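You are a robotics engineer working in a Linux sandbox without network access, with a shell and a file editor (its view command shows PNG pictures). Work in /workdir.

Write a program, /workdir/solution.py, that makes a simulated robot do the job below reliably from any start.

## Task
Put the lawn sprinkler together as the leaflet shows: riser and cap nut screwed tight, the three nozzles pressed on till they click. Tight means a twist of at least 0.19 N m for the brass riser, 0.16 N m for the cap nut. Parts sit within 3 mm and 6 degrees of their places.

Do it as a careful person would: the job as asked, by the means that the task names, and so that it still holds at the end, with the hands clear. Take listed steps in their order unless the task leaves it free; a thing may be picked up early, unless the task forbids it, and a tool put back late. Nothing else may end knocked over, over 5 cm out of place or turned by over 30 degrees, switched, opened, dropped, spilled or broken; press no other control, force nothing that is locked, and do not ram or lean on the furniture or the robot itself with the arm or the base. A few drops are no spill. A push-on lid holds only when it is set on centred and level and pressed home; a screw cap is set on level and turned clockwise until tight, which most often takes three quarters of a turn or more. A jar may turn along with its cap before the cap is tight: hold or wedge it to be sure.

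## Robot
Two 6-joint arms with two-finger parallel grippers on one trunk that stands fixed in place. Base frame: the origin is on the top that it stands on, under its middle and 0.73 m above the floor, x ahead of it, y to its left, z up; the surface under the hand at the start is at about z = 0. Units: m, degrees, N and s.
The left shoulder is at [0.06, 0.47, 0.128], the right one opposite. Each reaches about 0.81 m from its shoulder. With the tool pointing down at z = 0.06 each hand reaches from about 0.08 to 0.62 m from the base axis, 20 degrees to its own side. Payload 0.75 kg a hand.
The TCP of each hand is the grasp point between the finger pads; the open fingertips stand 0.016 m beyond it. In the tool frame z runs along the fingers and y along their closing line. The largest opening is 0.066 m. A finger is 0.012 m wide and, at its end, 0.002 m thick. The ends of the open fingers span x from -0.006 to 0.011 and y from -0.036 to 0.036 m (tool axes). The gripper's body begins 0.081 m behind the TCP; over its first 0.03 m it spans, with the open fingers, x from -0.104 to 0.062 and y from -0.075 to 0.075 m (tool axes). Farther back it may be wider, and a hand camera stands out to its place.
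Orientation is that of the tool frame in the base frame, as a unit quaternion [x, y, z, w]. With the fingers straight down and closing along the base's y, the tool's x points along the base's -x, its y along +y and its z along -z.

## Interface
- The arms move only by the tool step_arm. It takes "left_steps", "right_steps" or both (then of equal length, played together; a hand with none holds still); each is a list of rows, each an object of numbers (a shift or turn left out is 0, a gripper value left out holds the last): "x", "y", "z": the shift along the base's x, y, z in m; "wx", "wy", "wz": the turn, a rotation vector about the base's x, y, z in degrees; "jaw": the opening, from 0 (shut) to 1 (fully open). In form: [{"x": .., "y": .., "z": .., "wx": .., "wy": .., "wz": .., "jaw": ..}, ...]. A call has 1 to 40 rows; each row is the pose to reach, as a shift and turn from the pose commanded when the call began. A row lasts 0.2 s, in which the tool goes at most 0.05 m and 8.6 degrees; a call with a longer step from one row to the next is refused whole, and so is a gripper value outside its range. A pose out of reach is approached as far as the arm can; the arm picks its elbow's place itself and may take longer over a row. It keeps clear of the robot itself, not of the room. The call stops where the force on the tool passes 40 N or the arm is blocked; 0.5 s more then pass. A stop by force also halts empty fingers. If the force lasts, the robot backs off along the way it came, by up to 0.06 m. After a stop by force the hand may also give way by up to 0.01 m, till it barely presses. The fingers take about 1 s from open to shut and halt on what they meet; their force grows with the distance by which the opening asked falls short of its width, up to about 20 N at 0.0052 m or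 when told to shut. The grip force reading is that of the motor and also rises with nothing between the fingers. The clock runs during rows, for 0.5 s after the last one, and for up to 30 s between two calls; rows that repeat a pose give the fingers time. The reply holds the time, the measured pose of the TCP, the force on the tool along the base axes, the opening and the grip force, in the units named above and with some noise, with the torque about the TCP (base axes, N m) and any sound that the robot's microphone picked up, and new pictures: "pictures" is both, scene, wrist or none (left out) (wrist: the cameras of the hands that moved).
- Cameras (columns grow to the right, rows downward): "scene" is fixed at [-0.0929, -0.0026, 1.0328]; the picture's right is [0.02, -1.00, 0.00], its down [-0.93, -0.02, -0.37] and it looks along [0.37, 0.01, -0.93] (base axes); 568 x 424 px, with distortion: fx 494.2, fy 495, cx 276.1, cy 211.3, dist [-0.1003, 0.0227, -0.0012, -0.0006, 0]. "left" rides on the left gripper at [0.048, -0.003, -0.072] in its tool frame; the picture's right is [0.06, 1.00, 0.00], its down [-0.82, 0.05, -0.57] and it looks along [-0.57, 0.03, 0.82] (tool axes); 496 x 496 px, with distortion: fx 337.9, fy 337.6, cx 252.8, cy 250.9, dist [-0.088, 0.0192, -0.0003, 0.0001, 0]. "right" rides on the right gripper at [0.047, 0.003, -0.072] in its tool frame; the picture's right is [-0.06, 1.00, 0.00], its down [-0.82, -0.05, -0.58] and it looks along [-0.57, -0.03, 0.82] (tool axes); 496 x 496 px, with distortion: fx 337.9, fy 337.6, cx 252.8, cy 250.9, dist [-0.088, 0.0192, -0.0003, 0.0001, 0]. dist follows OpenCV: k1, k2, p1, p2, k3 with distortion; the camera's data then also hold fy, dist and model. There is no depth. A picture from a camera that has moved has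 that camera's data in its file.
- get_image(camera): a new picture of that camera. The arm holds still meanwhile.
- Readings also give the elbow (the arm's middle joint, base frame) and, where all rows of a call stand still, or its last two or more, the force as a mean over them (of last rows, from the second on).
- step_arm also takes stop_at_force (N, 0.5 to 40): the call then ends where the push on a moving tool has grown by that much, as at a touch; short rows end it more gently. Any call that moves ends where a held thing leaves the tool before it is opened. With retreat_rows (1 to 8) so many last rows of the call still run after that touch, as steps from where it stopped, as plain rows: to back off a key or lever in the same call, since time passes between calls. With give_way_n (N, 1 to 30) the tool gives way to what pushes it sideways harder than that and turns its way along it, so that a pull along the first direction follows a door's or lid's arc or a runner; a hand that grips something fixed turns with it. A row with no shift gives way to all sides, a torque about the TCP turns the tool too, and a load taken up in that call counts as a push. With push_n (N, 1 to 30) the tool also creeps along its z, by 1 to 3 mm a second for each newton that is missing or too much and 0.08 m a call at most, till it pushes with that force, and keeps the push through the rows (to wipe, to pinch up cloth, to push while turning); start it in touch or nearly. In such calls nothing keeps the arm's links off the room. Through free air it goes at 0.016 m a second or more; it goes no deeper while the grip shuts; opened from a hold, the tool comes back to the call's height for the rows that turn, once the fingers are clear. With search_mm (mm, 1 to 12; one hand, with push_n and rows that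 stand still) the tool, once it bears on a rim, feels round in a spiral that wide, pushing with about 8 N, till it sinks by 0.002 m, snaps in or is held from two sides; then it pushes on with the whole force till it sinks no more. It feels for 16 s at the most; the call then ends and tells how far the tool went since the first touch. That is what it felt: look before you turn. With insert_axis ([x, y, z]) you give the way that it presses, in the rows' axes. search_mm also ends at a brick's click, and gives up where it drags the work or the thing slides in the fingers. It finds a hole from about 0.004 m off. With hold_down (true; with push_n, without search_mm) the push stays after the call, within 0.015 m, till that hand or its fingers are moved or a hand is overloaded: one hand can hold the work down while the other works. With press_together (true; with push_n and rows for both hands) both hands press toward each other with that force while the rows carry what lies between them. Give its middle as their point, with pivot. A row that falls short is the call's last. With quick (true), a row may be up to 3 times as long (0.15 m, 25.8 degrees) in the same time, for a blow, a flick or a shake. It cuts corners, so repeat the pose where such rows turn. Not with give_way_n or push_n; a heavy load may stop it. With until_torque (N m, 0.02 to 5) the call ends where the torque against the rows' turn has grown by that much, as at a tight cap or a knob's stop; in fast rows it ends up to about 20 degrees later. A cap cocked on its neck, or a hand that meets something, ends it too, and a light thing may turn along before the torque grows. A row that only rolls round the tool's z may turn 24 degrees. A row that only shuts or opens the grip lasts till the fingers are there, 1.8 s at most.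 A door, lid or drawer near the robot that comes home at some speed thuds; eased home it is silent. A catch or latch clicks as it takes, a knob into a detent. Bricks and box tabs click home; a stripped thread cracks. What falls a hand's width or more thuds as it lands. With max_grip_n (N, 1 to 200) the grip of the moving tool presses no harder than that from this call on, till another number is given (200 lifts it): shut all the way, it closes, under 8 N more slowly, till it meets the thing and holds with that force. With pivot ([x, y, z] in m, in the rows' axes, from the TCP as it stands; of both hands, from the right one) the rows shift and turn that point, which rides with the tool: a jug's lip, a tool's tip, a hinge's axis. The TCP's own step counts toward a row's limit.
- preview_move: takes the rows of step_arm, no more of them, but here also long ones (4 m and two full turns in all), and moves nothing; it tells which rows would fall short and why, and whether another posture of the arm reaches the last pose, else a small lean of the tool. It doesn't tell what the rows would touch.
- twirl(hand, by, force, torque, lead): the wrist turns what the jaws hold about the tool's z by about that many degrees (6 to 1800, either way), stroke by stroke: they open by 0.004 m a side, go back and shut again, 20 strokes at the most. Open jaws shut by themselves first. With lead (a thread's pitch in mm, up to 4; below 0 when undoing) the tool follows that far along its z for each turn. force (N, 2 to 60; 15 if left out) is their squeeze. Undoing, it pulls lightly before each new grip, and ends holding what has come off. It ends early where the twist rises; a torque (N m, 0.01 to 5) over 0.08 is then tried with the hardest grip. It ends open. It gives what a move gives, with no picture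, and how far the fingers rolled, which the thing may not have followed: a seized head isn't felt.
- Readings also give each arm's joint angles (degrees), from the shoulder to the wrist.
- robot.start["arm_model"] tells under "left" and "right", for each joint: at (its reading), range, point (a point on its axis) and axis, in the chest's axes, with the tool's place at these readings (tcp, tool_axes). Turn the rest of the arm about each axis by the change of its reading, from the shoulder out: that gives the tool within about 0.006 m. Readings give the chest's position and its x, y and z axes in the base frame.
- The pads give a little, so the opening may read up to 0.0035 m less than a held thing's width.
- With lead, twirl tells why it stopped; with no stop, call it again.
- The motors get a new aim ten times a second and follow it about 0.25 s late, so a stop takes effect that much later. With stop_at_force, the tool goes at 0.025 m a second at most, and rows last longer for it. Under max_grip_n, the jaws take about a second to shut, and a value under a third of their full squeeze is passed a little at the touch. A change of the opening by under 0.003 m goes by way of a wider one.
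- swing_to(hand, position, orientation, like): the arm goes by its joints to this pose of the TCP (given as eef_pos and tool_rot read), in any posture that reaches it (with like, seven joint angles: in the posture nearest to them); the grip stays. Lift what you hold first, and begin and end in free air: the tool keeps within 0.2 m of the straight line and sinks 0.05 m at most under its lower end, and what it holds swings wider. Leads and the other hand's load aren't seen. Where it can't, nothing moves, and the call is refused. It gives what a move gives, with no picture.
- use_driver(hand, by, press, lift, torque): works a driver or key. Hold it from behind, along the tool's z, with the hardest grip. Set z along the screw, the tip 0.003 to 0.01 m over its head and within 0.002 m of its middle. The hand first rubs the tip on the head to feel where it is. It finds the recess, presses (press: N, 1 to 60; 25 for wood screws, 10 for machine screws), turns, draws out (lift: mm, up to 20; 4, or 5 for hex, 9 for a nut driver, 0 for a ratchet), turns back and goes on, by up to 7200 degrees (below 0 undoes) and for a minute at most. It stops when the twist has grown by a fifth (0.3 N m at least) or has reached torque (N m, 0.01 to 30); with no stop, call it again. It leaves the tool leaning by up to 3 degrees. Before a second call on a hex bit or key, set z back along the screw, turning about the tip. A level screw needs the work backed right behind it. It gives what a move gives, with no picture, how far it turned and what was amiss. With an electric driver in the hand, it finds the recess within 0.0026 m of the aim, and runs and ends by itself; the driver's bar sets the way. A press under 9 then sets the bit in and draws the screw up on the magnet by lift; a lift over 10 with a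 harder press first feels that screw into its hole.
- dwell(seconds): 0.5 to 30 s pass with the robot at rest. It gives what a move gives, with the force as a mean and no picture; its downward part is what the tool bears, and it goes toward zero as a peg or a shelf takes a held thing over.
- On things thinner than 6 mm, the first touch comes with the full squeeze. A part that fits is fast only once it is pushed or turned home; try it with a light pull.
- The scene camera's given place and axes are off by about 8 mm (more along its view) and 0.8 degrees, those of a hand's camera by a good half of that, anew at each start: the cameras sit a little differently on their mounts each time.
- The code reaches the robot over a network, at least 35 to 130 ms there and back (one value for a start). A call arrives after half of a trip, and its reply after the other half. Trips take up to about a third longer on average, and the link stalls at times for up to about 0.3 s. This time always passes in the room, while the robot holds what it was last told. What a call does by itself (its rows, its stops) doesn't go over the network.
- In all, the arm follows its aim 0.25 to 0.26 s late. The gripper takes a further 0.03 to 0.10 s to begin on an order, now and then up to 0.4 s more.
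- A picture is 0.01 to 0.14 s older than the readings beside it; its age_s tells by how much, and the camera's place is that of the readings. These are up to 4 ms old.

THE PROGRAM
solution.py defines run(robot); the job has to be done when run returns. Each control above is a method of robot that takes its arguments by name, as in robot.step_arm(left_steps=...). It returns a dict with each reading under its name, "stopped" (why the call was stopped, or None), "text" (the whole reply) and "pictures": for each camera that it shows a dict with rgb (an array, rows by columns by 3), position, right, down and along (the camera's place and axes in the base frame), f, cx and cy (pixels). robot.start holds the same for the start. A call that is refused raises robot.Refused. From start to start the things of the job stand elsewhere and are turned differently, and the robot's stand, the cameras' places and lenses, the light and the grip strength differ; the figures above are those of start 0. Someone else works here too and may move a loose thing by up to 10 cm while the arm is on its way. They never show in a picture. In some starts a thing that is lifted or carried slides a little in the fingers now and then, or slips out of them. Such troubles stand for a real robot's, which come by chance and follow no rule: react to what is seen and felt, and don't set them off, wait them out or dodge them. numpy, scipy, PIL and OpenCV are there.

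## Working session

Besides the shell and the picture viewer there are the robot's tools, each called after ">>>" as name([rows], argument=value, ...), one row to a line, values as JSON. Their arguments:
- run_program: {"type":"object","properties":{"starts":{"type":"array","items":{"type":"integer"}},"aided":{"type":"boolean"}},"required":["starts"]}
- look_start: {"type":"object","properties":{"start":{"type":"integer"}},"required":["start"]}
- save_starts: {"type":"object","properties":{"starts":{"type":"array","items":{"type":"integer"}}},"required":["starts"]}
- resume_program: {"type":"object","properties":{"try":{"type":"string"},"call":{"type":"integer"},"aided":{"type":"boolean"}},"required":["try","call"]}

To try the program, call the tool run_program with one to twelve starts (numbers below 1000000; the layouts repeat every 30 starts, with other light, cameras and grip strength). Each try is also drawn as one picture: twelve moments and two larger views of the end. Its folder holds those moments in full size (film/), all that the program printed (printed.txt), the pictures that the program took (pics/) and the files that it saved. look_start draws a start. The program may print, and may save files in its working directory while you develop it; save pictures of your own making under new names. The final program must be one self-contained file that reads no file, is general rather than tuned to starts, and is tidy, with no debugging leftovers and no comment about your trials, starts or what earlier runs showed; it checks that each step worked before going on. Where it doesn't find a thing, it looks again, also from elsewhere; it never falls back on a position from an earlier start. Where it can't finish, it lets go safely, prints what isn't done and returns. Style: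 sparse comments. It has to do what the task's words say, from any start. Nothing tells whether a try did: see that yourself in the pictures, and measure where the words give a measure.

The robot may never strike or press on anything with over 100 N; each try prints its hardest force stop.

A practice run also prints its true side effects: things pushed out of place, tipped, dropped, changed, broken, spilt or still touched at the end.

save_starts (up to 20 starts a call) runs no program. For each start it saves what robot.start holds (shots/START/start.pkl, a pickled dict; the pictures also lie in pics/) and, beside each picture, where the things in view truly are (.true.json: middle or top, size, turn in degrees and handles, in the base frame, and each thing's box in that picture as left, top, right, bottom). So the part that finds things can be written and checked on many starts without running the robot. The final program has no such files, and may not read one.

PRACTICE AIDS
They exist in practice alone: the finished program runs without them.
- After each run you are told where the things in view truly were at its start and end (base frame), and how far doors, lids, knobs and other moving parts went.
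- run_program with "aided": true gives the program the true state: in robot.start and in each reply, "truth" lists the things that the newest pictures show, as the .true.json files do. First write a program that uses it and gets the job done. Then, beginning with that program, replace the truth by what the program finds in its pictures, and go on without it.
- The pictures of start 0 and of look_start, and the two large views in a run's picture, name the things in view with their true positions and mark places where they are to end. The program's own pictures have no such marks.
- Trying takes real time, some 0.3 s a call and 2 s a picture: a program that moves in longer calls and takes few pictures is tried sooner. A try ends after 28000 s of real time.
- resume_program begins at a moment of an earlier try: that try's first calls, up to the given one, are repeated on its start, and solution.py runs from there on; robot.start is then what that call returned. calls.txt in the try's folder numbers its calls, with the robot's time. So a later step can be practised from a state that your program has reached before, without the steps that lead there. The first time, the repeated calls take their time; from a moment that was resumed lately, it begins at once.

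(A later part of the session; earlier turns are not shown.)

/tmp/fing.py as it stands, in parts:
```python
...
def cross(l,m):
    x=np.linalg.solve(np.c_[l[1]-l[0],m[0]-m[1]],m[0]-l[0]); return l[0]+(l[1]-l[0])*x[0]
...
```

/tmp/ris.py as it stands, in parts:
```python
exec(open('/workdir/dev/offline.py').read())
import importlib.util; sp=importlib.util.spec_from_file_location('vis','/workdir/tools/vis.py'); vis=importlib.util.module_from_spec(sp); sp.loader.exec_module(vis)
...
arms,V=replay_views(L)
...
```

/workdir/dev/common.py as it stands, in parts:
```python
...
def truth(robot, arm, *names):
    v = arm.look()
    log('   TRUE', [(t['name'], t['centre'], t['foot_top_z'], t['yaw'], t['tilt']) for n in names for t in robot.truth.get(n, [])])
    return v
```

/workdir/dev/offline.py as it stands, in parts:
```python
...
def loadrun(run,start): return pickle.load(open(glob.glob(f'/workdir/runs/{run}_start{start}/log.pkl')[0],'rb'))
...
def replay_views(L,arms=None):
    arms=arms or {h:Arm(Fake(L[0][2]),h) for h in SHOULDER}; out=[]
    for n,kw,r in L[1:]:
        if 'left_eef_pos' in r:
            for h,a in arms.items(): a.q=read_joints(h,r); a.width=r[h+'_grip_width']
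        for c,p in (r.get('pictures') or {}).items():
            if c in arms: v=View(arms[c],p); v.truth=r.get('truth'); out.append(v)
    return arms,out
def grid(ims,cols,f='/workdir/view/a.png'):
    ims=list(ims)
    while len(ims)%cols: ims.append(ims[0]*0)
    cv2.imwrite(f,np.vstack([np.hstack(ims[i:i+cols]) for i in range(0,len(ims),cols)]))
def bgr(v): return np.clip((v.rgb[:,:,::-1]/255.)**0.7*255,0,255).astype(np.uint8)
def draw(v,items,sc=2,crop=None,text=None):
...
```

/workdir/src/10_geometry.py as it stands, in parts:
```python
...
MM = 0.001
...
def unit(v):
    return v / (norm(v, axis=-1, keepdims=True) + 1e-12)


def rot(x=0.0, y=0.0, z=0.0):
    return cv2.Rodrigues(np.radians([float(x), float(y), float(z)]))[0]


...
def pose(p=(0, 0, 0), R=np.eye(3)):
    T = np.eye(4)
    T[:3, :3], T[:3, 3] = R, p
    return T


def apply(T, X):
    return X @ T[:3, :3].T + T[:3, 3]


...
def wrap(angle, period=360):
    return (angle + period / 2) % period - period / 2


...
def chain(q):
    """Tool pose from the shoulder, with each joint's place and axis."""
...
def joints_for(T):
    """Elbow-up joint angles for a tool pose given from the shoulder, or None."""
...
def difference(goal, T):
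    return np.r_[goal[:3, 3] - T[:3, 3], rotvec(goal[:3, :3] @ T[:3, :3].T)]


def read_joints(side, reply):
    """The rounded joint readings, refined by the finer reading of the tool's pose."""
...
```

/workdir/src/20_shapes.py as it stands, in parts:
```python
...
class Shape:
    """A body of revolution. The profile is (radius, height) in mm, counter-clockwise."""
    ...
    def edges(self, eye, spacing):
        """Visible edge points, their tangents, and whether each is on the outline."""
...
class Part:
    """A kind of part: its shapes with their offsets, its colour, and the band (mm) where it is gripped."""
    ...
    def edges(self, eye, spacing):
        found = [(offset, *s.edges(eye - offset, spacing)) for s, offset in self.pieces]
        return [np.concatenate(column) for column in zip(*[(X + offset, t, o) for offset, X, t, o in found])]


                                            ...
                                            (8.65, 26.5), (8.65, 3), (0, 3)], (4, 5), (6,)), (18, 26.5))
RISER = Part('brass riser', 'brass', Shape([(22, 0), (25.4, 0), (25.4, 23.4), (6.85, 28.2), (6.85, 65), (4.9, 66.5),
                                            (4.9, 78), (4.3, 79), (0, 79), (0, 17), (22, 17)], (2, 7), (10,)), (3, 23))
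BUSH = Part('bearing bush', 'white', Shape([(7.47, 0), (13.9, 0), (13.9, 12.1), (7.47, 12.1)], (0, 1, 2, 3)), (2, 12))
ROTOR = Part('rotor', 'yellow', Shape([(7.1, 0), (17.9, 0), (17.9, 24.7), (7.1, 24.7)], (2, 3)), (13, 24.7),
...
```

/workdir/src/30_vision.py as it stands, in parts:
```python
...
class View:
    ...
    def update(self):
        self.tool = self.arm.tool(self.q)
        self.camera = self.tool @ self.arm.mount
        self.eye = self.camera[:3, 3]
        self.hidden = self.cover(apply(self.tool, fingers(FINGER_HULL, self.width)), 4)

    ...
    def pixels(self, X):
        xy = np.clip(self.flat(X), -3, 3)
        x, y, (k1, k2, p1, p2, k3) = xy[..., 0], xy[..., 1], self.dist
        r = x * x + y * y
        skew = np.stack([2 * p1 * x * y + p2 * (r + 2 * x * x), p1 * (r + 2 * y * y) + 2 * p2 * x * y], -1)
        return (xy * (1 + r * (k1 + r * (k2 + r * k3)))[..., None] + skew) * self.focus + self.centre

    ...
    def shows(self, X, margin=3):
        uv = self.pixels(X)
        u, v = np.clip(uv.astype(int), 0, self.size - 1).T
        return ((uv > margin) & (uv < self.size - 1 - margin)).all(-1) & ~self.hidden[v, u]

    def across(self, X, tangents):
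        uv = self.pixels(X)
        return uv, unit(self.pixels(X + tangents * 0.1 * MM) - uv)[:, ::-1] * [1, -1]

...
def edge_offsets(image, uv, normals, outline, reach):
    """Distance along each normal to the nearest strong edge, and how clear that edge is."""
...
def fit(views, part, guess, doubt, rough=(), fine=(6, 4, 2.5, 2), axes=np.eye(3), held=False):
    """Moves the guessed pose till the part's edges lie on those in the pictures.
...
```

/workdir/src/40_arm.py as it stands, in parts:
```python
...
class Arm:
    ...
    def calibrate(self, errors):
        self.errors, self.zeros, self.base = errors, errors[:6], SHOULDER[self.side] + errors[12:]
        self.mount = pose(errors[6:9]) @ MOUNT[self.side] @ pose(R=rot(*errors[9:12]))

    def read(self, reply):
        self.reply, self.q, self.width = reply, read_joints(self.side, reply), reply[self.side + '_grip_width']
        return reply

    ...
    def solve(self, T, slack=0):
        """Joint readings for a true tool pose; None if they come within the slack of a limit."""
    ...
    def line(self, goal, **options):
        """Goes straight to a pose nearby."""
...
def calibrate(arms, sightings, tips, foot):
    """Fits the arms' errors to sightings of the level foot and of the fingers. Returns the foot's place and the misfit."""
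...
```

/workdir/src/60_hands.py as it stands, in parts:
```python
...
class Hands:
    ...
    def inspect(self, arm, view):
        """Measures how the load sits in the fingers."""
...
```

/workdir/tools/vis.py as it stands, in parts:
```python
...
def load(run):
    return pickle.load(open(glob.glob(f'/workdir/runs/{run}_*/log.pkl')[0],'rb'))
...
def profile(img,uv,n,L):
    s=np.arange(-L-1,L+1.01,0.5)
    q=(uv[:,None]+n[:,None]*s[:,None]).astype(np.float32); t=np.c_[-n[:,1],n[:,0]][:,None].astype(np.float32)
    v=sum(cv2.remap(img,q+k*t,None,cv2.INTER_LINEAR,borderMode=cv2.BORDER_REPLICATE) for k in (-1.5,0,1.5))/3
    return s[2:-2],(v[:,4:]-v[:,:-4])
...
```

```bash
cd /workdir; cat > /tmp/a.py <<'E'
exec(open('/workdir/dev/offline.py').read())
ims=[]
for st,idx in ((7,(-5,-3)),(18,(-3,-1))):
    L=loadrun('014',st); arms,V=replay_views(L)
    for i in idx: ims.append(cv2.resize(bgr(V[i]),None,fx=1.5,fy=1.5,interpolation=cv2.INTER_CUBIC))
grid(ims,2)
E
timeout 100 python3 /tmp/a.py; cat /tmp/ris.py | head -60; grep -n "def fit_dims" -A40 tools/vis.py
```

```text
exec(open('/workdir/dev/offline.py').read())
import importlib.util; sp=importlib.util.spec_from_file_location('vis','/workdir/tools/vis.py'); vis=importlib.util.module_from_spec(sp); sp.loader.exec_module(vis)
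L=loadrun('009',7); st=pickle.load(open('runs/009_start7/state_riser_on.pkl','rb'))
arms,V=replay_views(L)
for a,(e,l) in zip(arms.values(),st['arms']): a.calibrate(e)
idx=[i for i,(n,kw,r) in enumerate(L) if i and r.get('pictures')]; W=[]
for i,v in zip(idx,V):
    v.update()
    if i in (70,77,80,87,91):
        T=pose([.354,-.3367,.012]) if i==70 else v.tool@st['hold']; C=inv(v.camera)@T
        W.append([L[i][2]['pictures']['right'],C[:3,3].copy(),C[:3,2].copy(),None,[.002,.002,.002,.03,.03]])
def riser(r=25.3,z1=22,z2=25.8,rs=6.5,z3=65,z3b=66.5,rt=5.0,z4=78,r5=4.3,H=79): return vis.Shape([(0,0),(r,0),(r,z1),(rs,z2),(rs,z3),(rt,z3b),(rt,z4),(r5,H),(0,H)],creases=(2,3,4,7))
import inspect; par={k:v.default for k,v in inspect.signature(riser).parameters.items()}
par,infos=vis.fit_dims(W,riser,par,dict(r=.1,z1=2,z2=3,rs=1,z3=3,z3b=3,rt=1,r5=1,H=.3),7,(7,4,2))
vis.grid([vis.draw(w[0],i,3,(130,60,380,496)) for w,i in zip(W[:3],infos)],3)
114:def fit_dims(views,fn,par,sig,iters=5,Ls=(5,3,2)):
115-    """views: [p,c,a,mask,prior]; fn(**par)->Shape; sig: free dims with their prior sigma (mm)."""
116-    keys=list(sig); par=dict(par); p0=dict(par)
117-    for it in range(iters):
118-        sh=fn(**par); dP=[]
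119-        for k in keys:
120-            q=dict(par); q[k]+=0.01; dP.append((fn(**q).p-sh.p)*100)
121-        H=np.diag([1/sig[k]**2 for k in keys]); b=np.array([(p0[k]-par[k])/sig[k]**2 for k in keys]); infos=[]
122-        for v in views:
123-            p,c,a,m,pr=v[:5]
124-            c,a,info=fit(p,sh,c,a,Ls,m,pr); v[1]=c; v[2]=a; infos.append(info)
125-            X,T,K,I=sh.contour(c,a,np.linalg.norm(c)/p['f']*3)
126-            uv,n=normals(p,X+c,T); ok=(uv>4).all(1)&(uv<491).all(1)
127-            if m is not None: ok[ok]&=~m[uv[ok,1].astype(int),uv[ok,0].astype(int)]
128-            X,uv,n,K,I=X[ok],uv[ok],n[ok],K[ok],I[ok]
129-            L=4 if it<iters-2 else 2.5
130-            s,g=profile(prep(p),uv,n,L); lum=g.mean(2); chrom=np.linalg.norm(g-lum[...,None],axis=2)
131-            off,st=peaks(s,np.where(K[:,None],np.hypot(0.15*lum,chrom),np.hypot(lum,2*chrom)),L*.8)
132-            w=np.clip((st-0.02)/0.06,0,1)/(1+(off/(L*.5))**2)**2/0.25
133-            z=X@a; rad=X-z[:,None]*a; r=np.linalg.norm(rad,axis=1); rad/=r[:,None]
134-            i0=I%100; i1=(i0+1)%len(sh.p); t=np.where(I>=100,np.hypot(r-sh.p[i0,0],z-sh.p[i0,1])/sh.len[i0],0)[:,None]
135-            u=unit(np.cross(a,[1,0,0.01])); vv=np.cross(a,u); P=X+c
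136-            ds=[*np.eye(3),np.cross(u,X),np.cross(vv,X)]
137-            for d in dP:
138-                e=d[i0]*(1-t)+d[i1]*t; ds.append(rad*e[:,:1]+a*e[:,1:])
139-            J=np.stack([((proj(p,P+1e-4*d)-uv)*n).sum(1)/1e-4 for d in ds],1)
140-            A=J.T@(J*w[:,None]); bb=J.T@(w*off); A[:5,:5]+=np.diag(1/np.array(pr or [1,1,1,1,1.])**2)/0.25
141-            G=A[5:,:5]@np.linalg.inv(A[:5,:5]); H=H+A[5:,5:]-G@A[:5,5:]; b=b+bb[5:]-G@bb[:5]
142-        x=np.linalg.solve(H,b)
143-        for k,d in zip(keys,x): par[k]+=d
144-    print({k:(round(float(par[k]),2),round(float(s),2)) for k,s in zip(keys,np.sqrt(np.diag(np.linalg.inv(H))))})
145-    return par,infos
146-def loadrun(run,start): return pickle.load(open(glob.glob(f'/workdir/runs/{run}_start{start}/log.pkl')[0],'rb'))
147-def coarse(p,shape,c,a,prob,mask,Ls,prior):
148-    c0,a0=c.copy(),a.copy()
149-    for L in Ls:
150-        X,T,K,I=shape.contour(c,a,np.linalg.norm(c)/p['f']*6); X,T=X[K],T[K]
151-        uv,n=normals(p,X+c,T); ok=(uv>-L).all(1)&(uv<495+L).all(1); X,uv,n=X[ok],uv[ok],n[ok]
152-        n*=np.sign(((uv-proj(p,c+a*(X@a)[:,None]))*n).sum(1))[:,None]
153-        s=np.arange(-L-6,L+7.); q=(uv[:,None]+n[:,None]*s[:,None]).astype(np.float32)
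154-        v=cv2.remap(np.where(mask,np.nan,prob).astype(np.float32),q,None,cv2.INTER_LINEAR,borderValue=np.nan)
```

View /workdir/view/a.png

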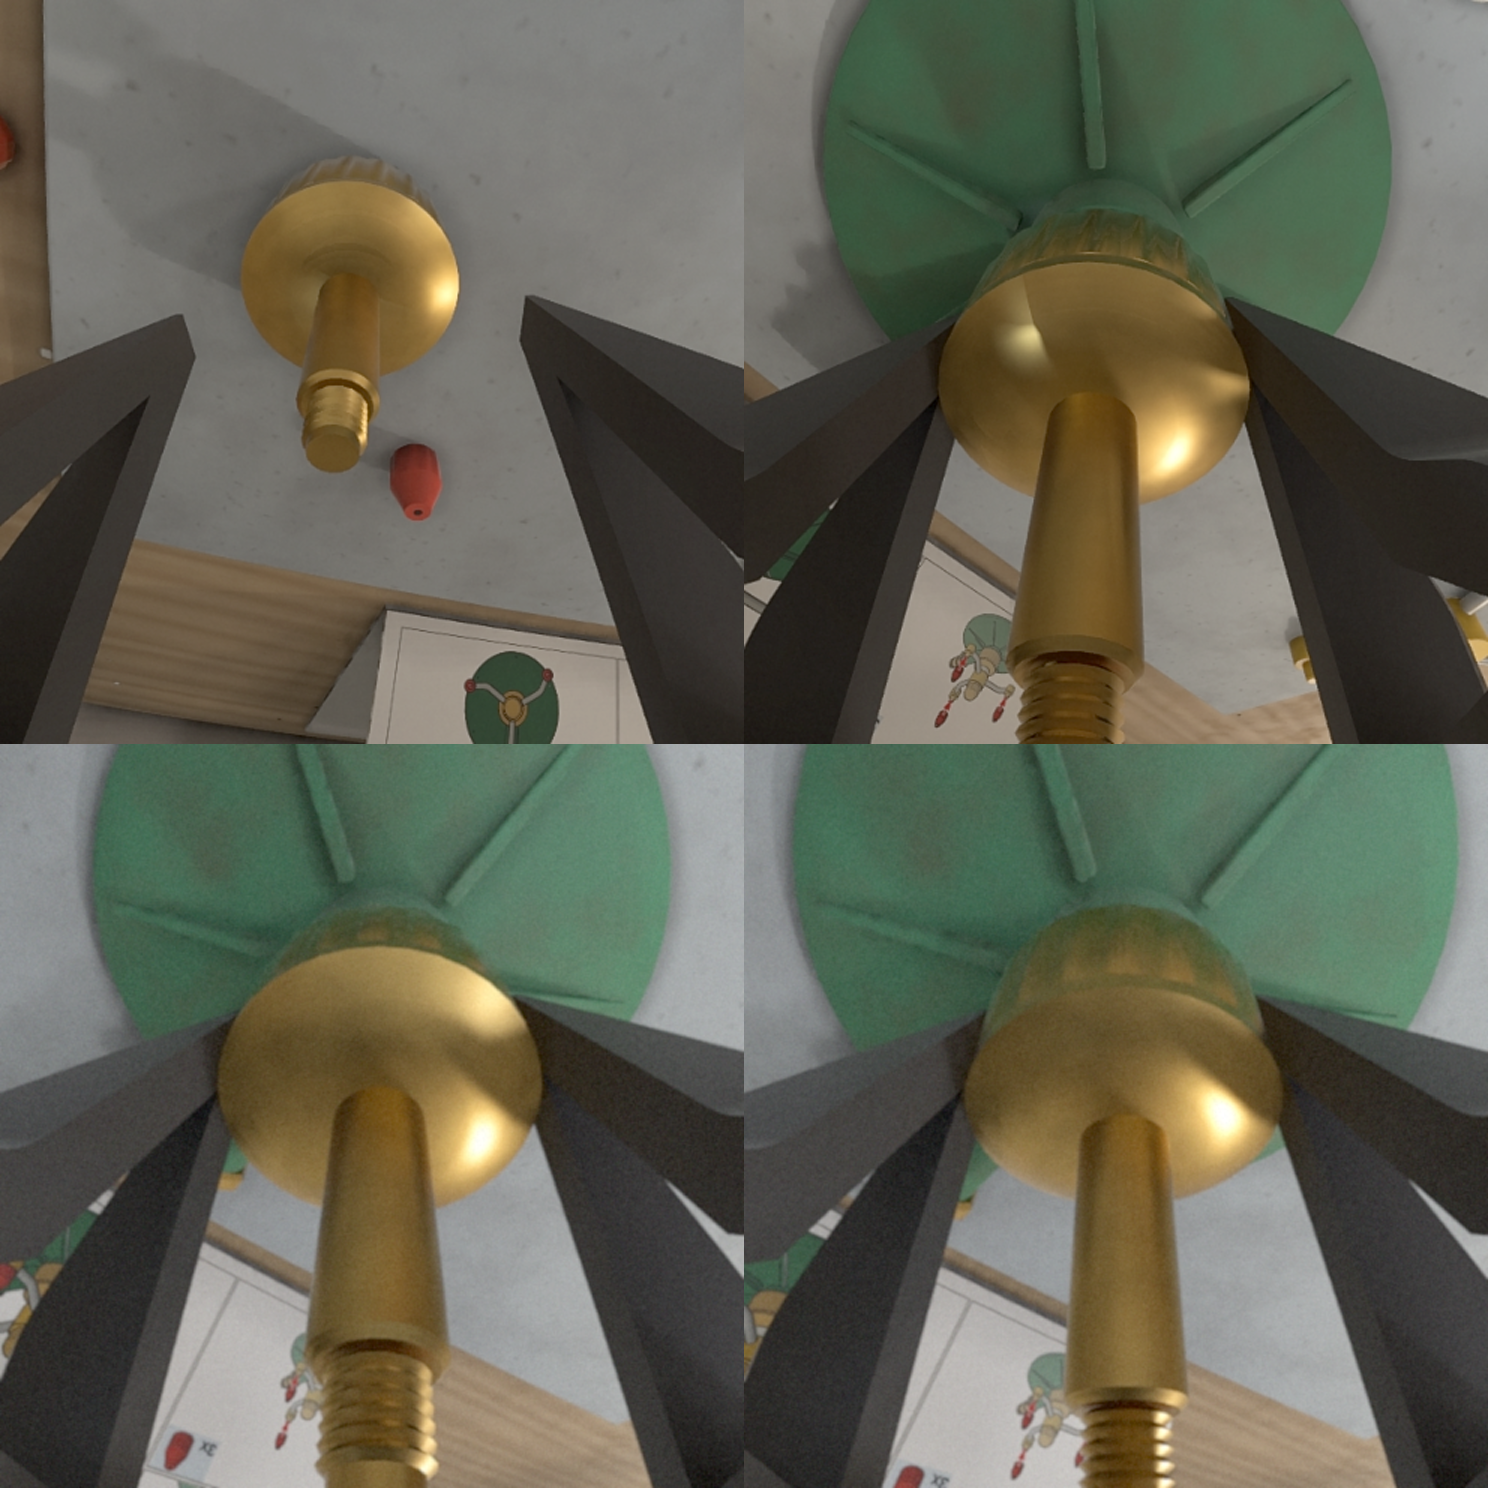

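```bash
cd /workdir; cat > dev/dims.py <<'E'
exec(open('/workdir/dev/offline.py').read())
import inspect
def views_of(run,st,state):
    L=loadrun(run,st); S=pickle.load(open(f'/workdir/runs/{state}','rb')); arms,V=replay_views(L)
    for a,e in zip(arms.values(),S['arms']): a.calibrate(e[0])
    idx=[i for i,(n,kw,r) in enumerate(L) if i and r.get('pictures')]
    for i,v in zip(idx,V): v.update(); v.call=i
    return V,S
def dims(items,fn,sig,iters=6):
    """items: [view,T0,doubt6,held]; joint fit of poses and dims"""
    par={k:v.default for k,v in inspect.signature(fn).parameters.items()}; p0=dict(par); keys=list(sig); Ts=[it[1] for it in items]
    for it in range(iters):
        part=fn(**par); H=np.diag([1/sig[k]**2 for k in keys]); b=np.array([(p0[k]-par[k])/sig[k]**2 for k in keys]); sh=[]
        for n,(v,T0,doubt,held) in enumerate(items):
            T,s=fit([v],part,T0,doubt,fine=(12,8,5,3,2,2),held=held); Ts[n]=T; sh.append(s)
            eye=apply(inv(T),v.eye); sp=norm(eye)/338*4; X,t,o=part.edges(eye,sp); W=apply(T,X); keep=v.shows(W)|held
            uv,nr=v.across(W,t@T[:3,:3].T); reach=4 if it<iters-2 else 2.5
            off,cl=edge_offsets(v.log*np.where(v.hidden&(not held),np.float32('nan'),np.float32(1))[...,None],uv,nr,o,reach); w=cl*keep/(1+(off/(reach*.4))**2)**2
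            moves=[*np.eye(3),*(np.radians(np.cross(a,W-T[:3,3])) for a in np.eye(3))]
            for k in keys:
                q=dict(par); q[k]+=.05; P2=fn(**q); d=np.zeros_like(X)
                offs=np.array([o_ for _,o_ in part.pieces]); own=np.argmin(norm(X[:,None,:2]-offs[:,:2],axis=2),1)
                for j,((s1,o1),(s2,o2)) in enumerate(zip(part.pieces,P2.pieces)):
                    m=own==j; Y=X[m]-o1; rz=np.c_[norm(Y[:,:2],axis=1),Y[:,2]]
                    f=np.clip(((rz[:,None]-s1.profile)*s1.sides).sum(2)/(s1.sides**2).sum(1).clip(1e-12),0,1); dist=norm(s1.profile+s1.sides*f[...,None]-rz[:,None],axis=2); i=dist.argmin(1); f=f[np.arange(len(i)),i][:,None]
                    e=(s2.profile+0)[i]+s2.sides[i]*f-s1.profile[i]-s1.sides[i]*f
                    d[m]=(np.c_[unit(Y[:,:2])*e[:,:1],e[:,1]]+o2-o1)/.05
                moves.append(d@T[:3,:3].T*1e3)
            J=np.stack([((v.pixels(W+1e-5*m)-uv)*nr).sum(1)*1e5 for m in moves],1); J[:,6:]*=1e-3
            spread=np.array(doubt)*np.repeat([MM,1],3); A=J.T@(J*w[:,None]); bb=J.T@(w*off); A[:6,:6]+=np.diag(spread**-2.); bb[:6]+=difference(T0,T)/spread**2
            G=A[6:,:6]@inv(A[:6,:6]); H=H+A[6:,6:]-G@A[:6,6:]; b=b+bb[6:]-G@bb[:6]
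        for k,d in zip(keys,np.linalg.solve(H,b)): par[k]+=d
    print({k:(round(float(par[k]),2),round(float(s),2)) for k,s in zip(keys,np.sqrt(np.diag(inv(H))))}); part=fn(**par)
    for (v,T0,d,h),T,s in zip(items,Ts,sh): print(v.call,'%.2f'%s,(difference(T,T0)*[1e3,1e3,1e3,1,1,1]).round(2))
    return part,Ts
def true_pose(v,name,shift,k=0):
    t=[t for t in v.truth if t['name']==name]
    return [(pose(np.r_[x['centre'][:2],x['foot_top_z'][0]]+shift),x['tilt']) for x in t]
E
cat > /tmp/a.py <<'E'
exec(open('/workdir/dev/dims.py').read())
items=[]
for run,st,state,calls in (('014',7,'014_start7/state_setup.pkl',(30,32,75,83,88,98)),('014',18,'014_start18/state_setup.pkl',(66,76,81,87)),('009',7,'009_start7/state_setup.pkl',(70,77,80,87,91))):
    V,S=views_of(run,st,state); shift=S['centre']-[.365,-.07,.012]
    for v in V:
        if v.call in calls:
            for T,t in true_pose(v,'brass riser',shift):
                if t<=1: items.append([v,T,(1,1,.35,.5,.5,1),v.width<.06])
def riser(r0=25.4,r=25.4,z1=23.4,z2=28.2,rs=6.85,z3=65,z3b=66.5,rt=4.9,z4=78,r5=4.3,H=79): return Part('r','brass',Shape([(22,0),(r0,0),(r,z1),(rs,z2),(rs,z3),(rt,z3b),(rt,z4),(r5,H),(0,H),(0,17),(22,17)],(2,3,4,7),(1,10)))
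part,Ts=dims(items,riser,dict(r=1,z1=3,z2=3,rs=1,z3=3,z3b=3,rt=1,r5=1,z4=1))
grid([draw(it[0],[(part,T)],3,420) for it,T in zip(items,Ts)][1:13:2],3)
E
timeout 300 python3 /tmp/a.py
```

```text
{'r': (25.54, 0.05), 'z1': (25.01, 0.13), 'z2': (29.85, 0.13), 'rs': (6.87, 0.02), 'z3': (66.89, 0.09), 'z3b': (69.4, 0.14), 'rt': (4.82, 0.04), 'r5': (3.92, 0.04), 'z4': (76.66, 0.38)}
30 0.00 [0. 0. 0. 0. 0. 0.]
32 0.81 [-0.26  0.1  -0.01  0.05 -0.03  0.  ]
75 0.86 [ 0.6   0.01 -0.06  0.13  0.39 -0.  ]
83 0.71 [ 0.65 -0.    0.18 -0.23  0.44 -0.  ]
88 0.77 [-0.38 -0.33  0.02 -0.1   0.35 -0.  ]
98 0.77 [-0.13 -0.57  0.13 -0.26  0.43 -0.  ]
66 0.94 [-2.43 -0.38 -0.92  0.08  0.29 -0.  ]
76 0.69 [-2.52 -1.18 -1.12 -0.6   0.3  -0.  ]
81 0.71 [-1.17 -0.56 -0.03 -0.42  0.26 -0.  ]
87 0.73 [-1.06 -0.4   0.35 -0.13  0.07  0.  ]
70 0.84 [ 0.73 -0.04  0.09  0.03  0.44 -0.  ]
77 0.71 [ 0.92 -0.11  0.5   0.11  0.12 -0.  ]
80 0.79 [-0.78 -0.64  0.51 -0.91  0.76  0.  ]
87 0.77 [ 0.18 -0.57  0.72 -0.77 -0.02  0.  ]
91 0.77 [-0.52 -0.77  0.17 -0.4   0.42 -0.  ]
```

View /workdir/view/a.png

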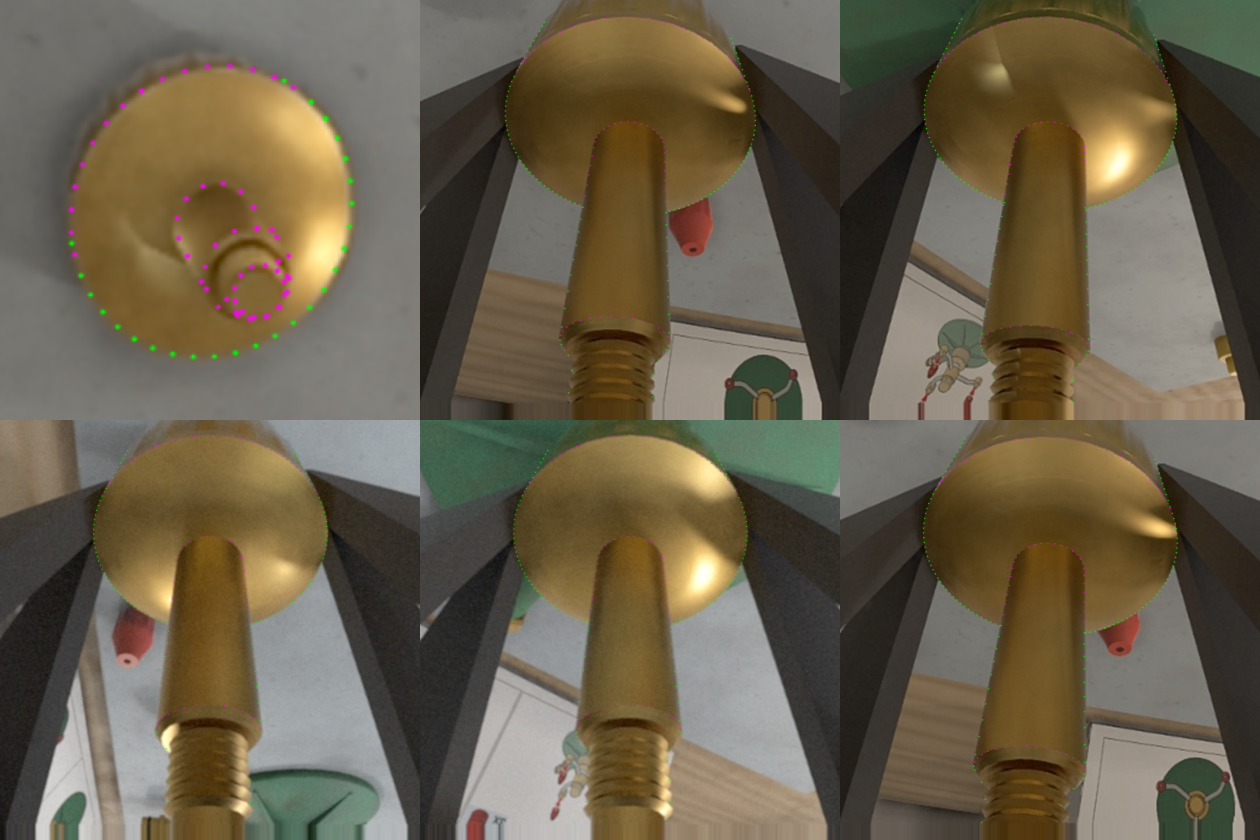

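```bash
cd /workdir; python3 - <<'E'
s=open('src/20_shapes.py').read()
a=s.index("RISER = Part("); b=s.index("BUSH = Part(")
s=s[:a]+'''RISER = Part('brass riser', 'brass', Shape([(22, 0), (25.5, 0), (25.5, 25), (6.87, 29.9), (6.87, 66.9), (4.82, 69.3),
                                            (4.82, 76.7), (3.92, 79), (0, 79), (0, 20), (22, 20)], (2, 3, 4, 7), (1, 10)),
             (3, 24))
'''+s[b:]
open('src/20_shapes.py','w').write(s)
E
cat > /tmp/cmd.py <<'E'
exec(open('/workdir/dev/offline.py').read())
def track(run,st,side):
    L=loadrun(run,st); C=None; out=[]; qp=read_joints(side,L[0][2])
    for n,(name,kw,r) in enumerate(L[1:],1):
        q=read_joints(side,r)
        if name=='swing_to' and kw['hand']==side: C=chain(qp)[0]
        rows=kw.get(side+'_steps')
        if rows:
            P=[C]+[pose(C[:3,3]+[w.get(k,0) for k in 'xyz'],rot(*[w.get(k,0) for k in('wx','wy','wz')])@C[:3,:3]) for w in rows]
            C=P[-1] if not r['stopped'] else chain(q)[0]
            A=np.array([joints_for(T) for T in P]); out.append((n,len(rows),A[-1]-A[0],A[-1]-A[-2],wrap(A[-1]-q),q-qp,q))
        qp=q
    return out
if __name__=='__main__':
  for st in (7,18):
    print('start',st)
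    for n,k,tot,last,lag,dq,q in track('014',st,'right')[16:]:
        if abs(last).max()<1e-6 and abs(dq).max()<.03: continue
        print('%3d %2d'%(n,k),' | '.join('%5.2f %5.2f >%5.2f'%(np.clip(last[j],-9,9),lag[j],np.clip(dq[j],-9,9)) for j in range(5)))
E
timeout 100 python3 /tmp/cmd.py
```

```text
start 7
 36  1  0.00 -0.24 >-0.03 |  0.00 -0.29 > 0.21 |  0.00 -0.70 >-0.19 |  0.00  0.15 >-0.03 |  0.00 -0.28 >-0.01
 37  8 -0.00 -0.08 >-9.00 |  2.49 -0.10 >-5.79 |  3.21  0.23 > 9.00 | -0.00 -0.13 > 1.21 | -5.70 -0.57 >-9.00
 38  1  0.00 -0.05 >-0.03 |  0.00 -0.11 > 0.02 |  0.00  0.09 > 0.14 |  0.00 -0.11 >-0.02 |  0.00 -0.39 >-0.17
 39  3  0.05 -0.09 > 0.16 |  1.03 -0.07 > 2.90 |  0.83  0.04 > 2.81 | -0.24  0.09 >-0.90 | -1.79 -0.32 >-5.56
 40  1  0.15 -0.20 > 0.26 |  1.59 -0.09 > 1.62 |  0.85 -0.03 > 0.91 | -0.00  0.15 >-0.06 | -2.36 -0.11 >-2.57
 41  1 -0.24 -0.44 >-0.01 |  0.74  0.10 > 0.55 |  0.32 -0.10 > 0.39 | -0.00  0.15 >-0.00 | -0.94 -0.14 >-0.90
 42  1 -0.08 -0.43 >-0.09 |  0.44 -0.11 > 0.65 |  0.05 -0.06 > 0.01 | -0.00  0.17 >-0.02 | -0.40 -0.31 >-0.24
 43  1  0.00 -0.42 >-0.02 |  0.00 -0.19 > 0.08 |  0.00 -0.08 > 0.02 |  0.00  0.07 > 0.11 |  0.00  0.08 >-0.39
 45  3 -0.05 -0.51 >-0.09 | -1.40 -1.09 >-4.57 | -1.00 -0.67 >-2.89 |  0.07  0.40 > 0.37 |  2.39  0.15 > 7.24
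 47 11  0.02 -0.14 > 0.05 |  4.49 -0.19 > 9.00 | -6.80 -1.16 >-9.00 | -0.06 -0.12 >-0.57 |  2.30  0.42 > 9.00
 48  1  0.15  0.01 >-0.00 |  0.00 -0.48 > 0.29 |  1.99  0.13 > 0.70 | -0.00 -0.10 >-0.01 | -2.15 -0.34 >-1.38
 49  1  0.16  0.13 > 0.04 |  0.00 -0.49 > 0.01 |  1.17  0.10 > 1.20 | -0.00 -0.13 > 0.02 | -1.18 -0.35 >-1.17
 50  1  0.10  0.20 > 0.04 |  0.00 -0.53 > 0.04 |  0.49  0.28 > 0.30 | -0.00 -0.06 >-0.07 | -0.64 -0.54 >-0.45
 51  1  0.00  0.21 >-0.01 |  0.00 -0.57 > 0.05 |  0.00  0.29 >-0.01 |  0.00 -0.12 > 0.06 |  0.00 -0.56 > 0.02
 52  1  0.04  0.16 > 0.09 |  1.26 -0.06 > 0.75 |  0.45 -0.57 > 1.32 | -0.00 -0.08 >-0.04 | -0.68  0.17 >-1.41
 53  1  0.00  0.15 > 0.01 |  0.30 -0.25 > 0.49 |  0.00 -0.56 >-0.02 | -0.00 -0.12 > 0.05 | -0.42 -0.06 >-0.19
 54  1 -0.04  0.07 > 0.04 | -0.00 -0.45 > 0.20 | -0.00 -0.48 >-0.08 |  0.00 -0.11 >-0.02 | -0.27 -0.35 > 0.02
 55  1 -0.14 -0.07 >-0.00 |  0.00 -0.46 > 0.00 | -0.00 -0.48 > 0.00 | -0.00 -0.12 > 0.02 | -0.26 -0.39 >-0.22
 56  1 -0.09 -0.16 >-0.01 |  0.00 -0.47 > 0.01 | -0.00 -0.48 >-0.00 |  0.00 -0.12 >-0.00 | -0.04 -0.42 >-0.01
 57  1 -0.09 -0.10 >-0.14 |  0.00 -0.57 > 0.10 | -0.00 -0.42 >-0.06 |  0.00 -0.11 >-0.01 | -0.03 -0.46 > 0.01
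 58  1  0.17  0.04 > 0.02 | -0.00 -0.63 > 0.06 | -1.21 -0.39 >-1.23 |  0.00 -0.06 >-0.05 |  1.07 -0.26 > 0.88
 59  1  0.06  0.11 >-0.00 |  0.00 -0.65 > 0.01 |  1.02  0.23 > 0.39 | -0.00 -0.02 >-0.05 |  0.10 -0.07 >-0.09
 60  1  0.08  0.14 > 0.05 | -1.67 -1.96 >-0.36 |  0.87 -0.19 > 1.29 |  0.00  0.02 >-0.04 | -0.93  0.03 >-1.04
 61  1  0.05  0.13 > 0.06 | -0.15 -2.06 >-0.05 | -1.01 -0.60 >-0.60 |  0.00  0.04 >-0.02 |  0.71 -0.22 > 0.96
 62  1  0.00  0.14 >-0.01 | -0.00 -2.02 >-0.04 |  0.00 -0.40 >-0.20 |  0.00 -0.01 > 0.06 | -0.75 -0.65 >-0.33
 63  1 -0.00  0.06 > 0.08 | -0.10 -1.90 >-0.22 |  0.78 -0.36 > 0.74 | -0.00  0.03 >-0.04 | -0.27  0.08 >-1.00
 64  1  0.00  0.07 >-0.00 |  0.00 -1.88 >-0.02 |  0.00 -0.39 > 0.02 |  0.00  0.03 >-0.00 |  0.00  0.12 >-0.04
 65  1 -0.15 -0.10 > 0.01 |  2.31 -0.31 > 0.74 | -1.08 -0.84 >-0.63 | -0.00  0.02 > 0.00 |  0.95  0.22 > 0.85
 66  1 -0.02 -0.12 >-0.01 |  0.42 -0.22 > 0.33 |  0.80 -0.31 > 0.28 | -0.00  0.02 > 0.00 | -0.77  0.08 >-0.63
 67  1 -0.00 -0.12 > 0.00 |  0.20 -0.06 > 0.04 |  0.64 -0.52 > 0.85 | -0.00  0.02 >-0.00 | -0.71  0.31 >-0.94
 68  1 -0.00 -0.06 >-0.06 |  0.23 -0.40 > 0.58 |  0.51  0.06 >-0.07 | -0.00  0.07 >-0.05 | -0.59 -0.41 > 0.13
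 69  1  0.02 -0.04 > 0.01 |  0.00 -0.58 > 0.18 |  0.12  0.17 > 0.01 |  0.00  0.05 > 0.02 | -0.40 -0.73 >-0.08
 70  1 -0.01 -0.06 > 0.01 | -0.00 -0.58 > 0.00 | -0.30 -0.12 >-0.01 |  0.00  0.05 > 0.00 |  0.31 -0.41 >-0.01
 71  1  0.00  0.12 >-0.18 |  0.00 -0.54 >-0.05 |  0.00 -0.17 > 0.05 |  0.00  0.03 > 0.02 |  0.00 -0.32 >-0.09
 72  3  0.01  0.07 > 0.08 | -0.30 -2.05 >-0.92 | -1.42 -0.94 >-4.10 |  0.00  0.00 > 0.04 |  1.72  0.36 > 5.22
 73  1  0.00  0.07 >-0.00 |  0.00 -2.04 >-0.01 |  0.00 -0.86 >-0.08 |  0.00  0.00 >-0.00 |  0.00  0.30 > 0.05
 74 11 -0.00 -0.14 >-9.00 |  2.35  0.13 >-9.00 |  3.05 -0.07 > 9.00 | -0.00  0.06 > 0.76 | -5.40 -0.38 >-9.00
 75  1  0.00 -0.16 > 0.02 |  0.00 -0.00 > 0.13 |  0.00 -0.12 > 0.05 |  0.00  0.05 > 0.01 |  0.00 -0.20 >-0.18
 76  3 -0.08 -0.06 >-0.32 |  0.93 -0.10 > 2.90 |  0.69  0.03 > 2.08 | -0.06 -0.32 >-0.00 | -1.54 -0.34 >-4.65
 77  1 -0.00 -0.05 >-0.01 |  1.11 -0.05 > 1.06 |  1.01 -0.02 > 1.06 | -0.00 -0.34 > 0.02 | -2.21 -0.38 >-2.17
 78  1  0.00 -0.01 >-0.04 |  0.67 -0.10 > 0.72 |  0.26  0.02 > 0.21 | -0.00 -0.35 > 0.01 | -0.97 -0.44 >-0.91
 79  1 -0.00 -0.01 >-0.00 |  0.19 -0.32 > 0.41 |  0.16  0.19 >-0.01 | -0.00 -0.35 >-0.00 | -0.39 -0.48 >-0.35
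 80  1  0.00 -0.03 > 0.02 |  0.00 -0.32 >-0.01 |  0.00  0.08 > 0.12 |  0.00 -0.28 >-0.07 |  0.00 -0.33 >-0.16
 82  3  0.04  0.06 > 0.03 | -1.20 -1.60 >-3.75 | -0.84 -0.74 >-2.10 | -0.04 -0.05 >-0.42 |  2.02  0.07 > 5.95
 83  1  0.00  0.06 >-0.00 |  0.00 -1.56 >-0.04 |  0.00 -0.73 >-0.01 |  0.00 -0.05 > 0.00 |  0.00  0.04 > 0.02
 84  9  3.50 -0.22 > 9.00 |  3.84 -0.31 > 9.00 | -6.57 -1.12 >-9.00 |  0.03  0.05 > 0.60 |  2.67  0.31 > 9.00
 85  1 -0.55 -0.30 >-0.47 |  0.38 -0.55 > 0.62 |  1.80  0.04 > 0.64 | -0.00  0.16 >-0.11 | -2.03 -0.31 >-1.41
 86  1 -0.01 -0.26 >-0.06 |  0.00 -0.58 > 0.04 |  1.27  0.03 > 1.28 | -0.00  0.16 >-0.00 | -1.37 -0.45 >-1.23
 87  1  0.03 -0.23 > 0.00 |  0.10 -0.80 > 0.32 |  0.43  0.41 > 0.04 | -0.00  0.16 > 0.00 | -0.74 -0.82 >-0.37
 88  1  0.00 -0.24 > 0.00 |  0.00 -0.78 >-0.02 |  0.00  0.31 > 0.10 |  0.00  0.16 > 0.00 |  0.00 -0.73 >-0.09
 89  1  0.15 -0.05 >-0.03 |  0.15 -0.66 > 0.03 |  1.59  0.17 > 1.74 | -0.00  0.16 >-0.01 | -2.07 -0.53 >-2.27
 90  1  0.09  0.03 > 0.01 |  0.37 -0.46 > 0.17 |  0.17 -0.12 > 0.46 | -0.00  0.16 > 0.00 | -0.37 -0.21 >-0.69
 91  1  0.08  0.11 >-0.00 |  0.17 -0.42 > 0.13 |  0.00 -0.18 > 0.06 | -0.00  0.12 > 0.04 | -0.06 -0.09 >-0.18
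 92  1  0.06  0.18 >-0.01 |  0.03 -0.38 >-0.00 |  0.00 -0.21 > 0.03 | -0.00  0.12 >-0.00 | -0.00 -0.02 >-0.06
 93  1  0.07  0.25 > 0.00 |  0.04 -0.36 > 0.02 |  0.00 -0.21 > 0.00 | -0.00  0.12 >-0.00 | -0.00 -0.01 >-0.01
 94  1  0.07  0.31 > 0.01 |  0.04 -0.32 >-0.00 |  0.00 -0.24 > 0.02 | -0.00  0.12 > 0.00 | -0.00  0.05 >-0.06
 95  1  0.00  0.32 >-0.01 |  0.00 -0.35 > 0.03 |  0.00 -0.28 > 0.05 |  0.00  0.12 >-0.00 |  0.00  0.05 >-0.01
 96  1  0.07  0.29 > 0.10 | -2.32 -2.29 >-0.38 |  2.55  0.31 > 1.96 |  0.00  0.20 >-0.08 | -2.32  0.03 >-2.30
 97  1  0.02  0.30 > 0.01 |  0.13 -1.78 >-0.38 |  0.61  0.24 > 0.68 | -0.04  0.19 >-0.03 | -1.40 -0.56 >-0.81
 98  1  0.00  0.30 > 0.00 |  0.00 -1.74 >-0.04 |  0.00  0.19 > 0.05 |  0.00  0.17 > 0.02 |  0.00 -0.47 >-0.08
start 18
 36  1  0.00  0.08 > 0.00 |  0.00 -0.35 > 0.17 |  0.00 -0.48 >-0.19 |  0.00  0.03 >-0.03 |  0.00 -0.15 >-0.05
 37  8 -0.00 -0.14 >-9.00 |  2.38 -0.05 > 2.09 |  3.02 -0.16 > 9.00 | -0.00  0.20 > 0.53 | -5.40 -0.00 >-9.00
 38  1  0.00 -0.18 > 0.04 |  0.00 -0.23 > 0.18 |  0.00 -0.21 > 0.06 |  0.00  0.16 > 0.04 |  0.00  0.18 >-0.19
 39  2  0.09  0.24 >-0.01 |  1.40 -0.31 > 2.96 |  0.98  0.00 > 1.89 | -0.16 -0.39 > 0.08 | -2.32 -0.06 >-4.56
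 40  1  0.20  0.04 > 0.39 |  1.06 -0.31 > 1.07 |  1.04  0.03 > 1.01 | -0.37 -0.12 >-0.64 | -2.26 -0.14 >-2.18
 41  1 -0.03 -0.01 > 0.01 |  0.62 -0.30 > 0.60 |  0.34  0.07 > 0.30 | -0.00 -0.13 > 0.01 | -1.01 -0.25 >-0.90
 42  1 -0.18 -0.19 > 0.01 |  0.23 -0.36 > 0.29 |  0.14  0.19 > 0.02 | -0.00 -0.06 >-0.07 | -0.43 -0.29 >-0.39
 43  1  0.00 -0.20 > 0.00 |  0.00 -0.35 >-0.01 |  0.00  0.05 > 0.14 |  0.00  0.05 >-0.10 |  0.00 -0.09 >-0.21
 44  1  0.00 -0.21 > 0.01 |  0.00 -0.34 >-0.01 |  0.00  0.04 > 0.01 |  0.00  0.05 >-0.00 |  0.00 -0.07 >-0.02
 45  3 -0.08 -0.16 >-0.27 | -1.23 -1.09 >-4.34 | -0.93 -0.89 >-2.24 |  0.13  0.24 > 0.54 |  2.20  0.31 > 6.50
 46  1  0.00 -0.15 >-0.00 |  0.00 -1.06 >-0.03 |  0.00 -0.85 >-0.04 |  0.00  0.24 >-0.00 |  0.00  0.23 > 0.08
 47 11 -0.61 -0.15 >-6.15 |  3.98 -0.15 > 9.00 | -6.33 -1.32 >-9.00 | -0.05  0.04 >-0.76 |  2.48  0.57 > 9.00
 48  1  0.27  0.22 >-0.09 | -0.00 -0.26 > 0.10 |  2.00 -0.23 > 0.92 | -0.00 -0.08 > 0.12 | -2.11 -0.05 >-1.49
 49  1  0.17  0.26 > 0.13 |  0.00 -0.36 > 0.10 |  1.24 -0.18 > 1.19 | -0.00 -0.08 > 0.00 | -1.29 -0.04 >-1.30
 50  1  0.05  0.16 > 0.15 |  0.00 -0.60 > 0.25 |  0.48  0.21 > 0.09 | -0.00 -0.10 > 0.01 | -0.53 -0.34 >-0.23
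 51  1  0.00  0.17 >-0.01 |  0.00 -0.65 > 0.05 |  0.00  0.22 >-0.01 |  0.00 -0.12 > 0.02 |  0.00 -0.37 > 0.03
 52  1 -0.14  0.04 > 0.00 | -3.08 -2.12 >-1.61 |  6.20  0.27 > 6.15 |  0.02 -0.04 >-0.06 | -6.76 -0.43 >-6.70
 53  1 -0.05  0.00 >-0.01 | -0.65 -2.23 >-0.54 |  0.44  0.21 > 0.50 | -0.00  0.02 >-0.06 | -0.87 -0.30 >-1.00
 54  1  0.00 -0.01 > 0.01 |  0.00 -2.22 >-0.02 |  0.00  0.19 > 0.02 |  0.00  0.06 >-0.04 |  0.00 -0.30 > 0.00
 55  1  0.01 -0.01 > 0.01 |  2.93 -0.55 > 1.26 | -2.12 -0.50 >-1.42 |  0.00  0.06 >-0.00 |  1.98 -0.04 > 1.72
 56  1  0.00  0.00 >-0.01 |  0.72 -0.50 > 0.68 | -0.22 -0.51 >-0.21 | -0.00  0.04 > 0.02 | -0.35 -0.07 >-0.32
 57  1 -0.01  0.04 >-0.04 |  0.25 -0.75 > 0.49 |  1.09  0.45 > 0.14 | -0.00 -0.01 > 0.05 | -0.82 -0.55 >-0.34
 58  1 -0.00  0.02 > 0.02 |  0.03 -0.76 > 0.05 |  0.69  0.48 > 0.66 | -0.00  0.03 >-0.04 | -0.80 -0.58 >-0.77
 59  1 -0.00  0.00 > 0.01 |  0.03 -0.70 >-0.03 |  0.05  0.33 > 0.20 | -0.00  0.06 >-0.04 | -0.09 -0.58 >-0.09
 60  1  0.00  0.02 >-0.01 |  0.25 -0.43 >-0.03 |  0.00  0.24 > 0.10 |  0.00  0.03 > 0.04 | -0.00 -0.41 >-0.17
 61  1  0.00  0.01 > 0.00 |  0.00 -0.40 >-0.03 | -0.00  0.22 > 0.02 |  0.00  0.03 >-0.00 |  0.00 -0.40 >-0.01
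 62  1  0.00  0.73 >-0.72 |  0.00 -0.40 > 0.00 |  0.00  0.23 >-0.01 |  0.00  0.31 >-0.28 |  0.00 -0.48 > 0.08
 63  3  0.02 -0.03 > 0.26 | -0.39 -1.94 >-1.65 | -1.27 -0.83 >-3.21 |  0.00  0.07 > 0.26 |  1.66  0.23 > 4.82
 64  1  0.00 -0.03 >-0.00 |  0.00 -1.91 >-0.03 |  0.00 -0.82 >-0.01 |  0.00  0.06 > 0.00 |  0.00  0.21 > 0.02
 65 17  0.00 -0.11 >-9.00 |  1.85 -0.03 >-9.00 |  2.92 -0.08 > 9.00 | -0.00  0.15 > 0.86 | -4.76 -0.32 >-9.00
 66  1  0.00 -0.12 > 0.00 |  0.00 -0.27 > 0.24 |  0.00 -0.06 >-0.01 |  0.00  0.08 > 0.07 |  0.00 -0.28 >-0.04
 67  2 -0.22 -0.12 >-0.44 |  0.82 -0.43 > 1.96 |  1.26  0.38 > 2.14 |  0.25  0.14 > 0.73 | -2.08 -0.59 >-3.91
 68  1 -0.09 -0.15 >-0.05 |  0.61 -0.48 > 0.66 |  1.26  0.32 > 1.32 | -0.00  0.01 > 0.13 | -2.07 -0.50 >-2.16
 69  1 -0.08 -0.21 >-0.03 |  0.45 -0.08 > 0.05 |  0.23 -0.08 > 0.64 | -0.00  0.04 >-0.03 | -0.70 -0.02 >-1.19
 70  1 -0.03 -0.18 >-0.06 |  0.33 -0.34 > 0.58 |  0.00 -0.08 >-0.00 | -0.00  0.04 >-0.00 | -0.19 -0.25 > 0.04
 71  1  0.00 -0.18 > 0.00 |  0.00 -0.43 > 0.09 |  0.00 -0.10 > 0.02 |  0.00  0.05 >-0.01 | -0.36 -0.14 >-0.47
 72  1  0.00 -0.19 > 0.01 | -0.00 -0.47 > 0.04 | -1.10 -0.67 >-0.53 |  0.00  0.07 >-0.02 |  1.17  0.25 > 0.78
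 73  1  0.00 -0.18 >-0.01 |  0.00 -0.47 > 0.01 |  0.00 -0.64 >-0.03 |  0.00  0.08 >-0.01 |  0.00  0.22 > 0.04
 75  3  0.04  0.13 >-0.04 | -0.96 -2.11 >-2.72 | -0.72 -0.71 >-1.93 | -0.10 -0.17 >-0.48 |  1.65  0.20 > 4.96
 76  1  0.00  0.09 > 0.04 |  0.00 -2.11 > 0.00 |  0.00 -0.59 >-0.13 |  0.00 -0.15 >-0.02 |  0.00  0.11 > 0.10
 77 15  2.83 -0.03 > 9.00 |  1.04 -0.73 > 9.00 | -2.16 -0.91 >-9.00 | -0.05 -0.24 >-0.70 |  1.05  0.36 > 9.00
 78  1 -0.32 -0.03 >-0.32 |  0.31 -0.87 > 0.45 |  1.94  0.21 > 0.82 | -0.00 -0.04 >-0.20 | -2.09 -0.33 >-1.41
 79  1  0.32  0.18 > 0.11 |  0.05 -0.89 > 0.07 |  1.33  0.38 > 1.16 | -0.00  0.04 >-0.09 | -1.51 -0.45 >-1.39
 80  1  0.12  0.19 > 0.11 |  0.15 -0.81 > 0.07 |  0.50  0.24 > 0.63 | -0.00  0.05 >-0.00 | -0.60 -0.34 >-0.71
 81  1  0.00  0.18 > 0.01 |  0.00 -0.82 > 0.00 |  0.00  0.16 > 0.08 |  0.00  0.02 > 0.02 |  0.00 -0.27 >-0.08
 82  1 -0.00  0.10 > 0.08 |  0.39 -0.99 > 0.56 |  1.33  0.63 > 0.86 | -0.00  0.02 > 0.00 | -2.02 -0.83 >-1.45
 83  1 -0.20 -0.04 >-0.06 |  0.05 -0.93 >-0.01 |  0.81 -0.22 > 1.65 | -0.00  0.01 > 0.01 | -1.16  0.01 >-2.00
 84  1 -0.06 -0.04 >-0.05 |  0.27 -0.67 > 0.01 | -1.05 -1.01 >-0.26 |  0.00 -0.02 > 0.02 |  0.64  0.31 > 0.33
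 85  1 -0.01 -0.06 > 0.01 |  0.20 -0.77 > 0.30 | -0.33 -0.68 >-0.66 |  0.00 -0.00 >-0.01 |  0.11  0.06 > 0.36
 86  1 -0.01 -0.07 >-0.00 |  0.00 -0.78 > 0.01 |  0.00 -0.66 >-0.02 |  0.00 -0.00 >-0.00 |  0.16  0.23 >-0.01
 87  1  0.00 -0.07 >-0.01 |  0.00 -0.79 > 0.01 |  0.00 -0.67 > 0.00 |  0.00 -0.02 > 0.01 |  0.00  0.23 >-0.01
 88  1 -0.01 -0.01 >-0.06 |  0.00 -0.76 >-0.02 |  1.26  0.22 > 0.37 | -0.00 -0.04 > 0.02 | -1.11 -0.02 >-0.86
 89  1  0.03  0.02 >-0.01 |  0.09 -0.61 >-0.06 |  0.44  0.30 > 0.36 | -0.00 -0.04 > 0.00 | -0.58  0.01 >-0.62
 90  1  0.13  0.15 > 0.01 |  0.07 -0.54 > 0.01 |  0.12  0.41 > 0.00 |  0.00 -0.02 >-0.01 |  0.27  0.29 >-0.01
 91  1  0.00  0.16 >-0.02 |  0.00 -0.51 >-0.03 |  0.00  0.34 > 0.07 |  0.00 -0.05 > 0.02 |  0.00  0.34 >-0.05
```

```bash
cd /workdir; cat > /tmp/a.py <<'E'
exec(open('/workdir/dev/offline.py').read())
D=pickle.load(open('runs/010_start0/D.pkl','rb'))
c0=D[0][1][-1]; C=np.array([d[1][-1]-c0 for d in D]); Q=np.array([d[3]-D[0][3] for d in D])
im=np.full((1000,1500,3),255,np.uint8)
for j in range(5):
    y0=100+200*j; cv2.line(im,(0,y0),(1500,y0),(200,200,200))
    for A,col in ((C,(0,0,255)),(Q,(0,0,0))):
        cv2.polylines(im,[np.int32(np.c_[np.arange(len(A))*4.6+5,y0-A[:,j]*45])],False,col,1,cv2.LINE_AA)
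    cv2.putText(im,'q%d'%(j+1),(5,y0-70),0,.6,(255,0,0),1)
cv2.imwrite('view/a.png',im)
E
timeout 100 python3 /tmp/a.py
```

```text
(no output)
```

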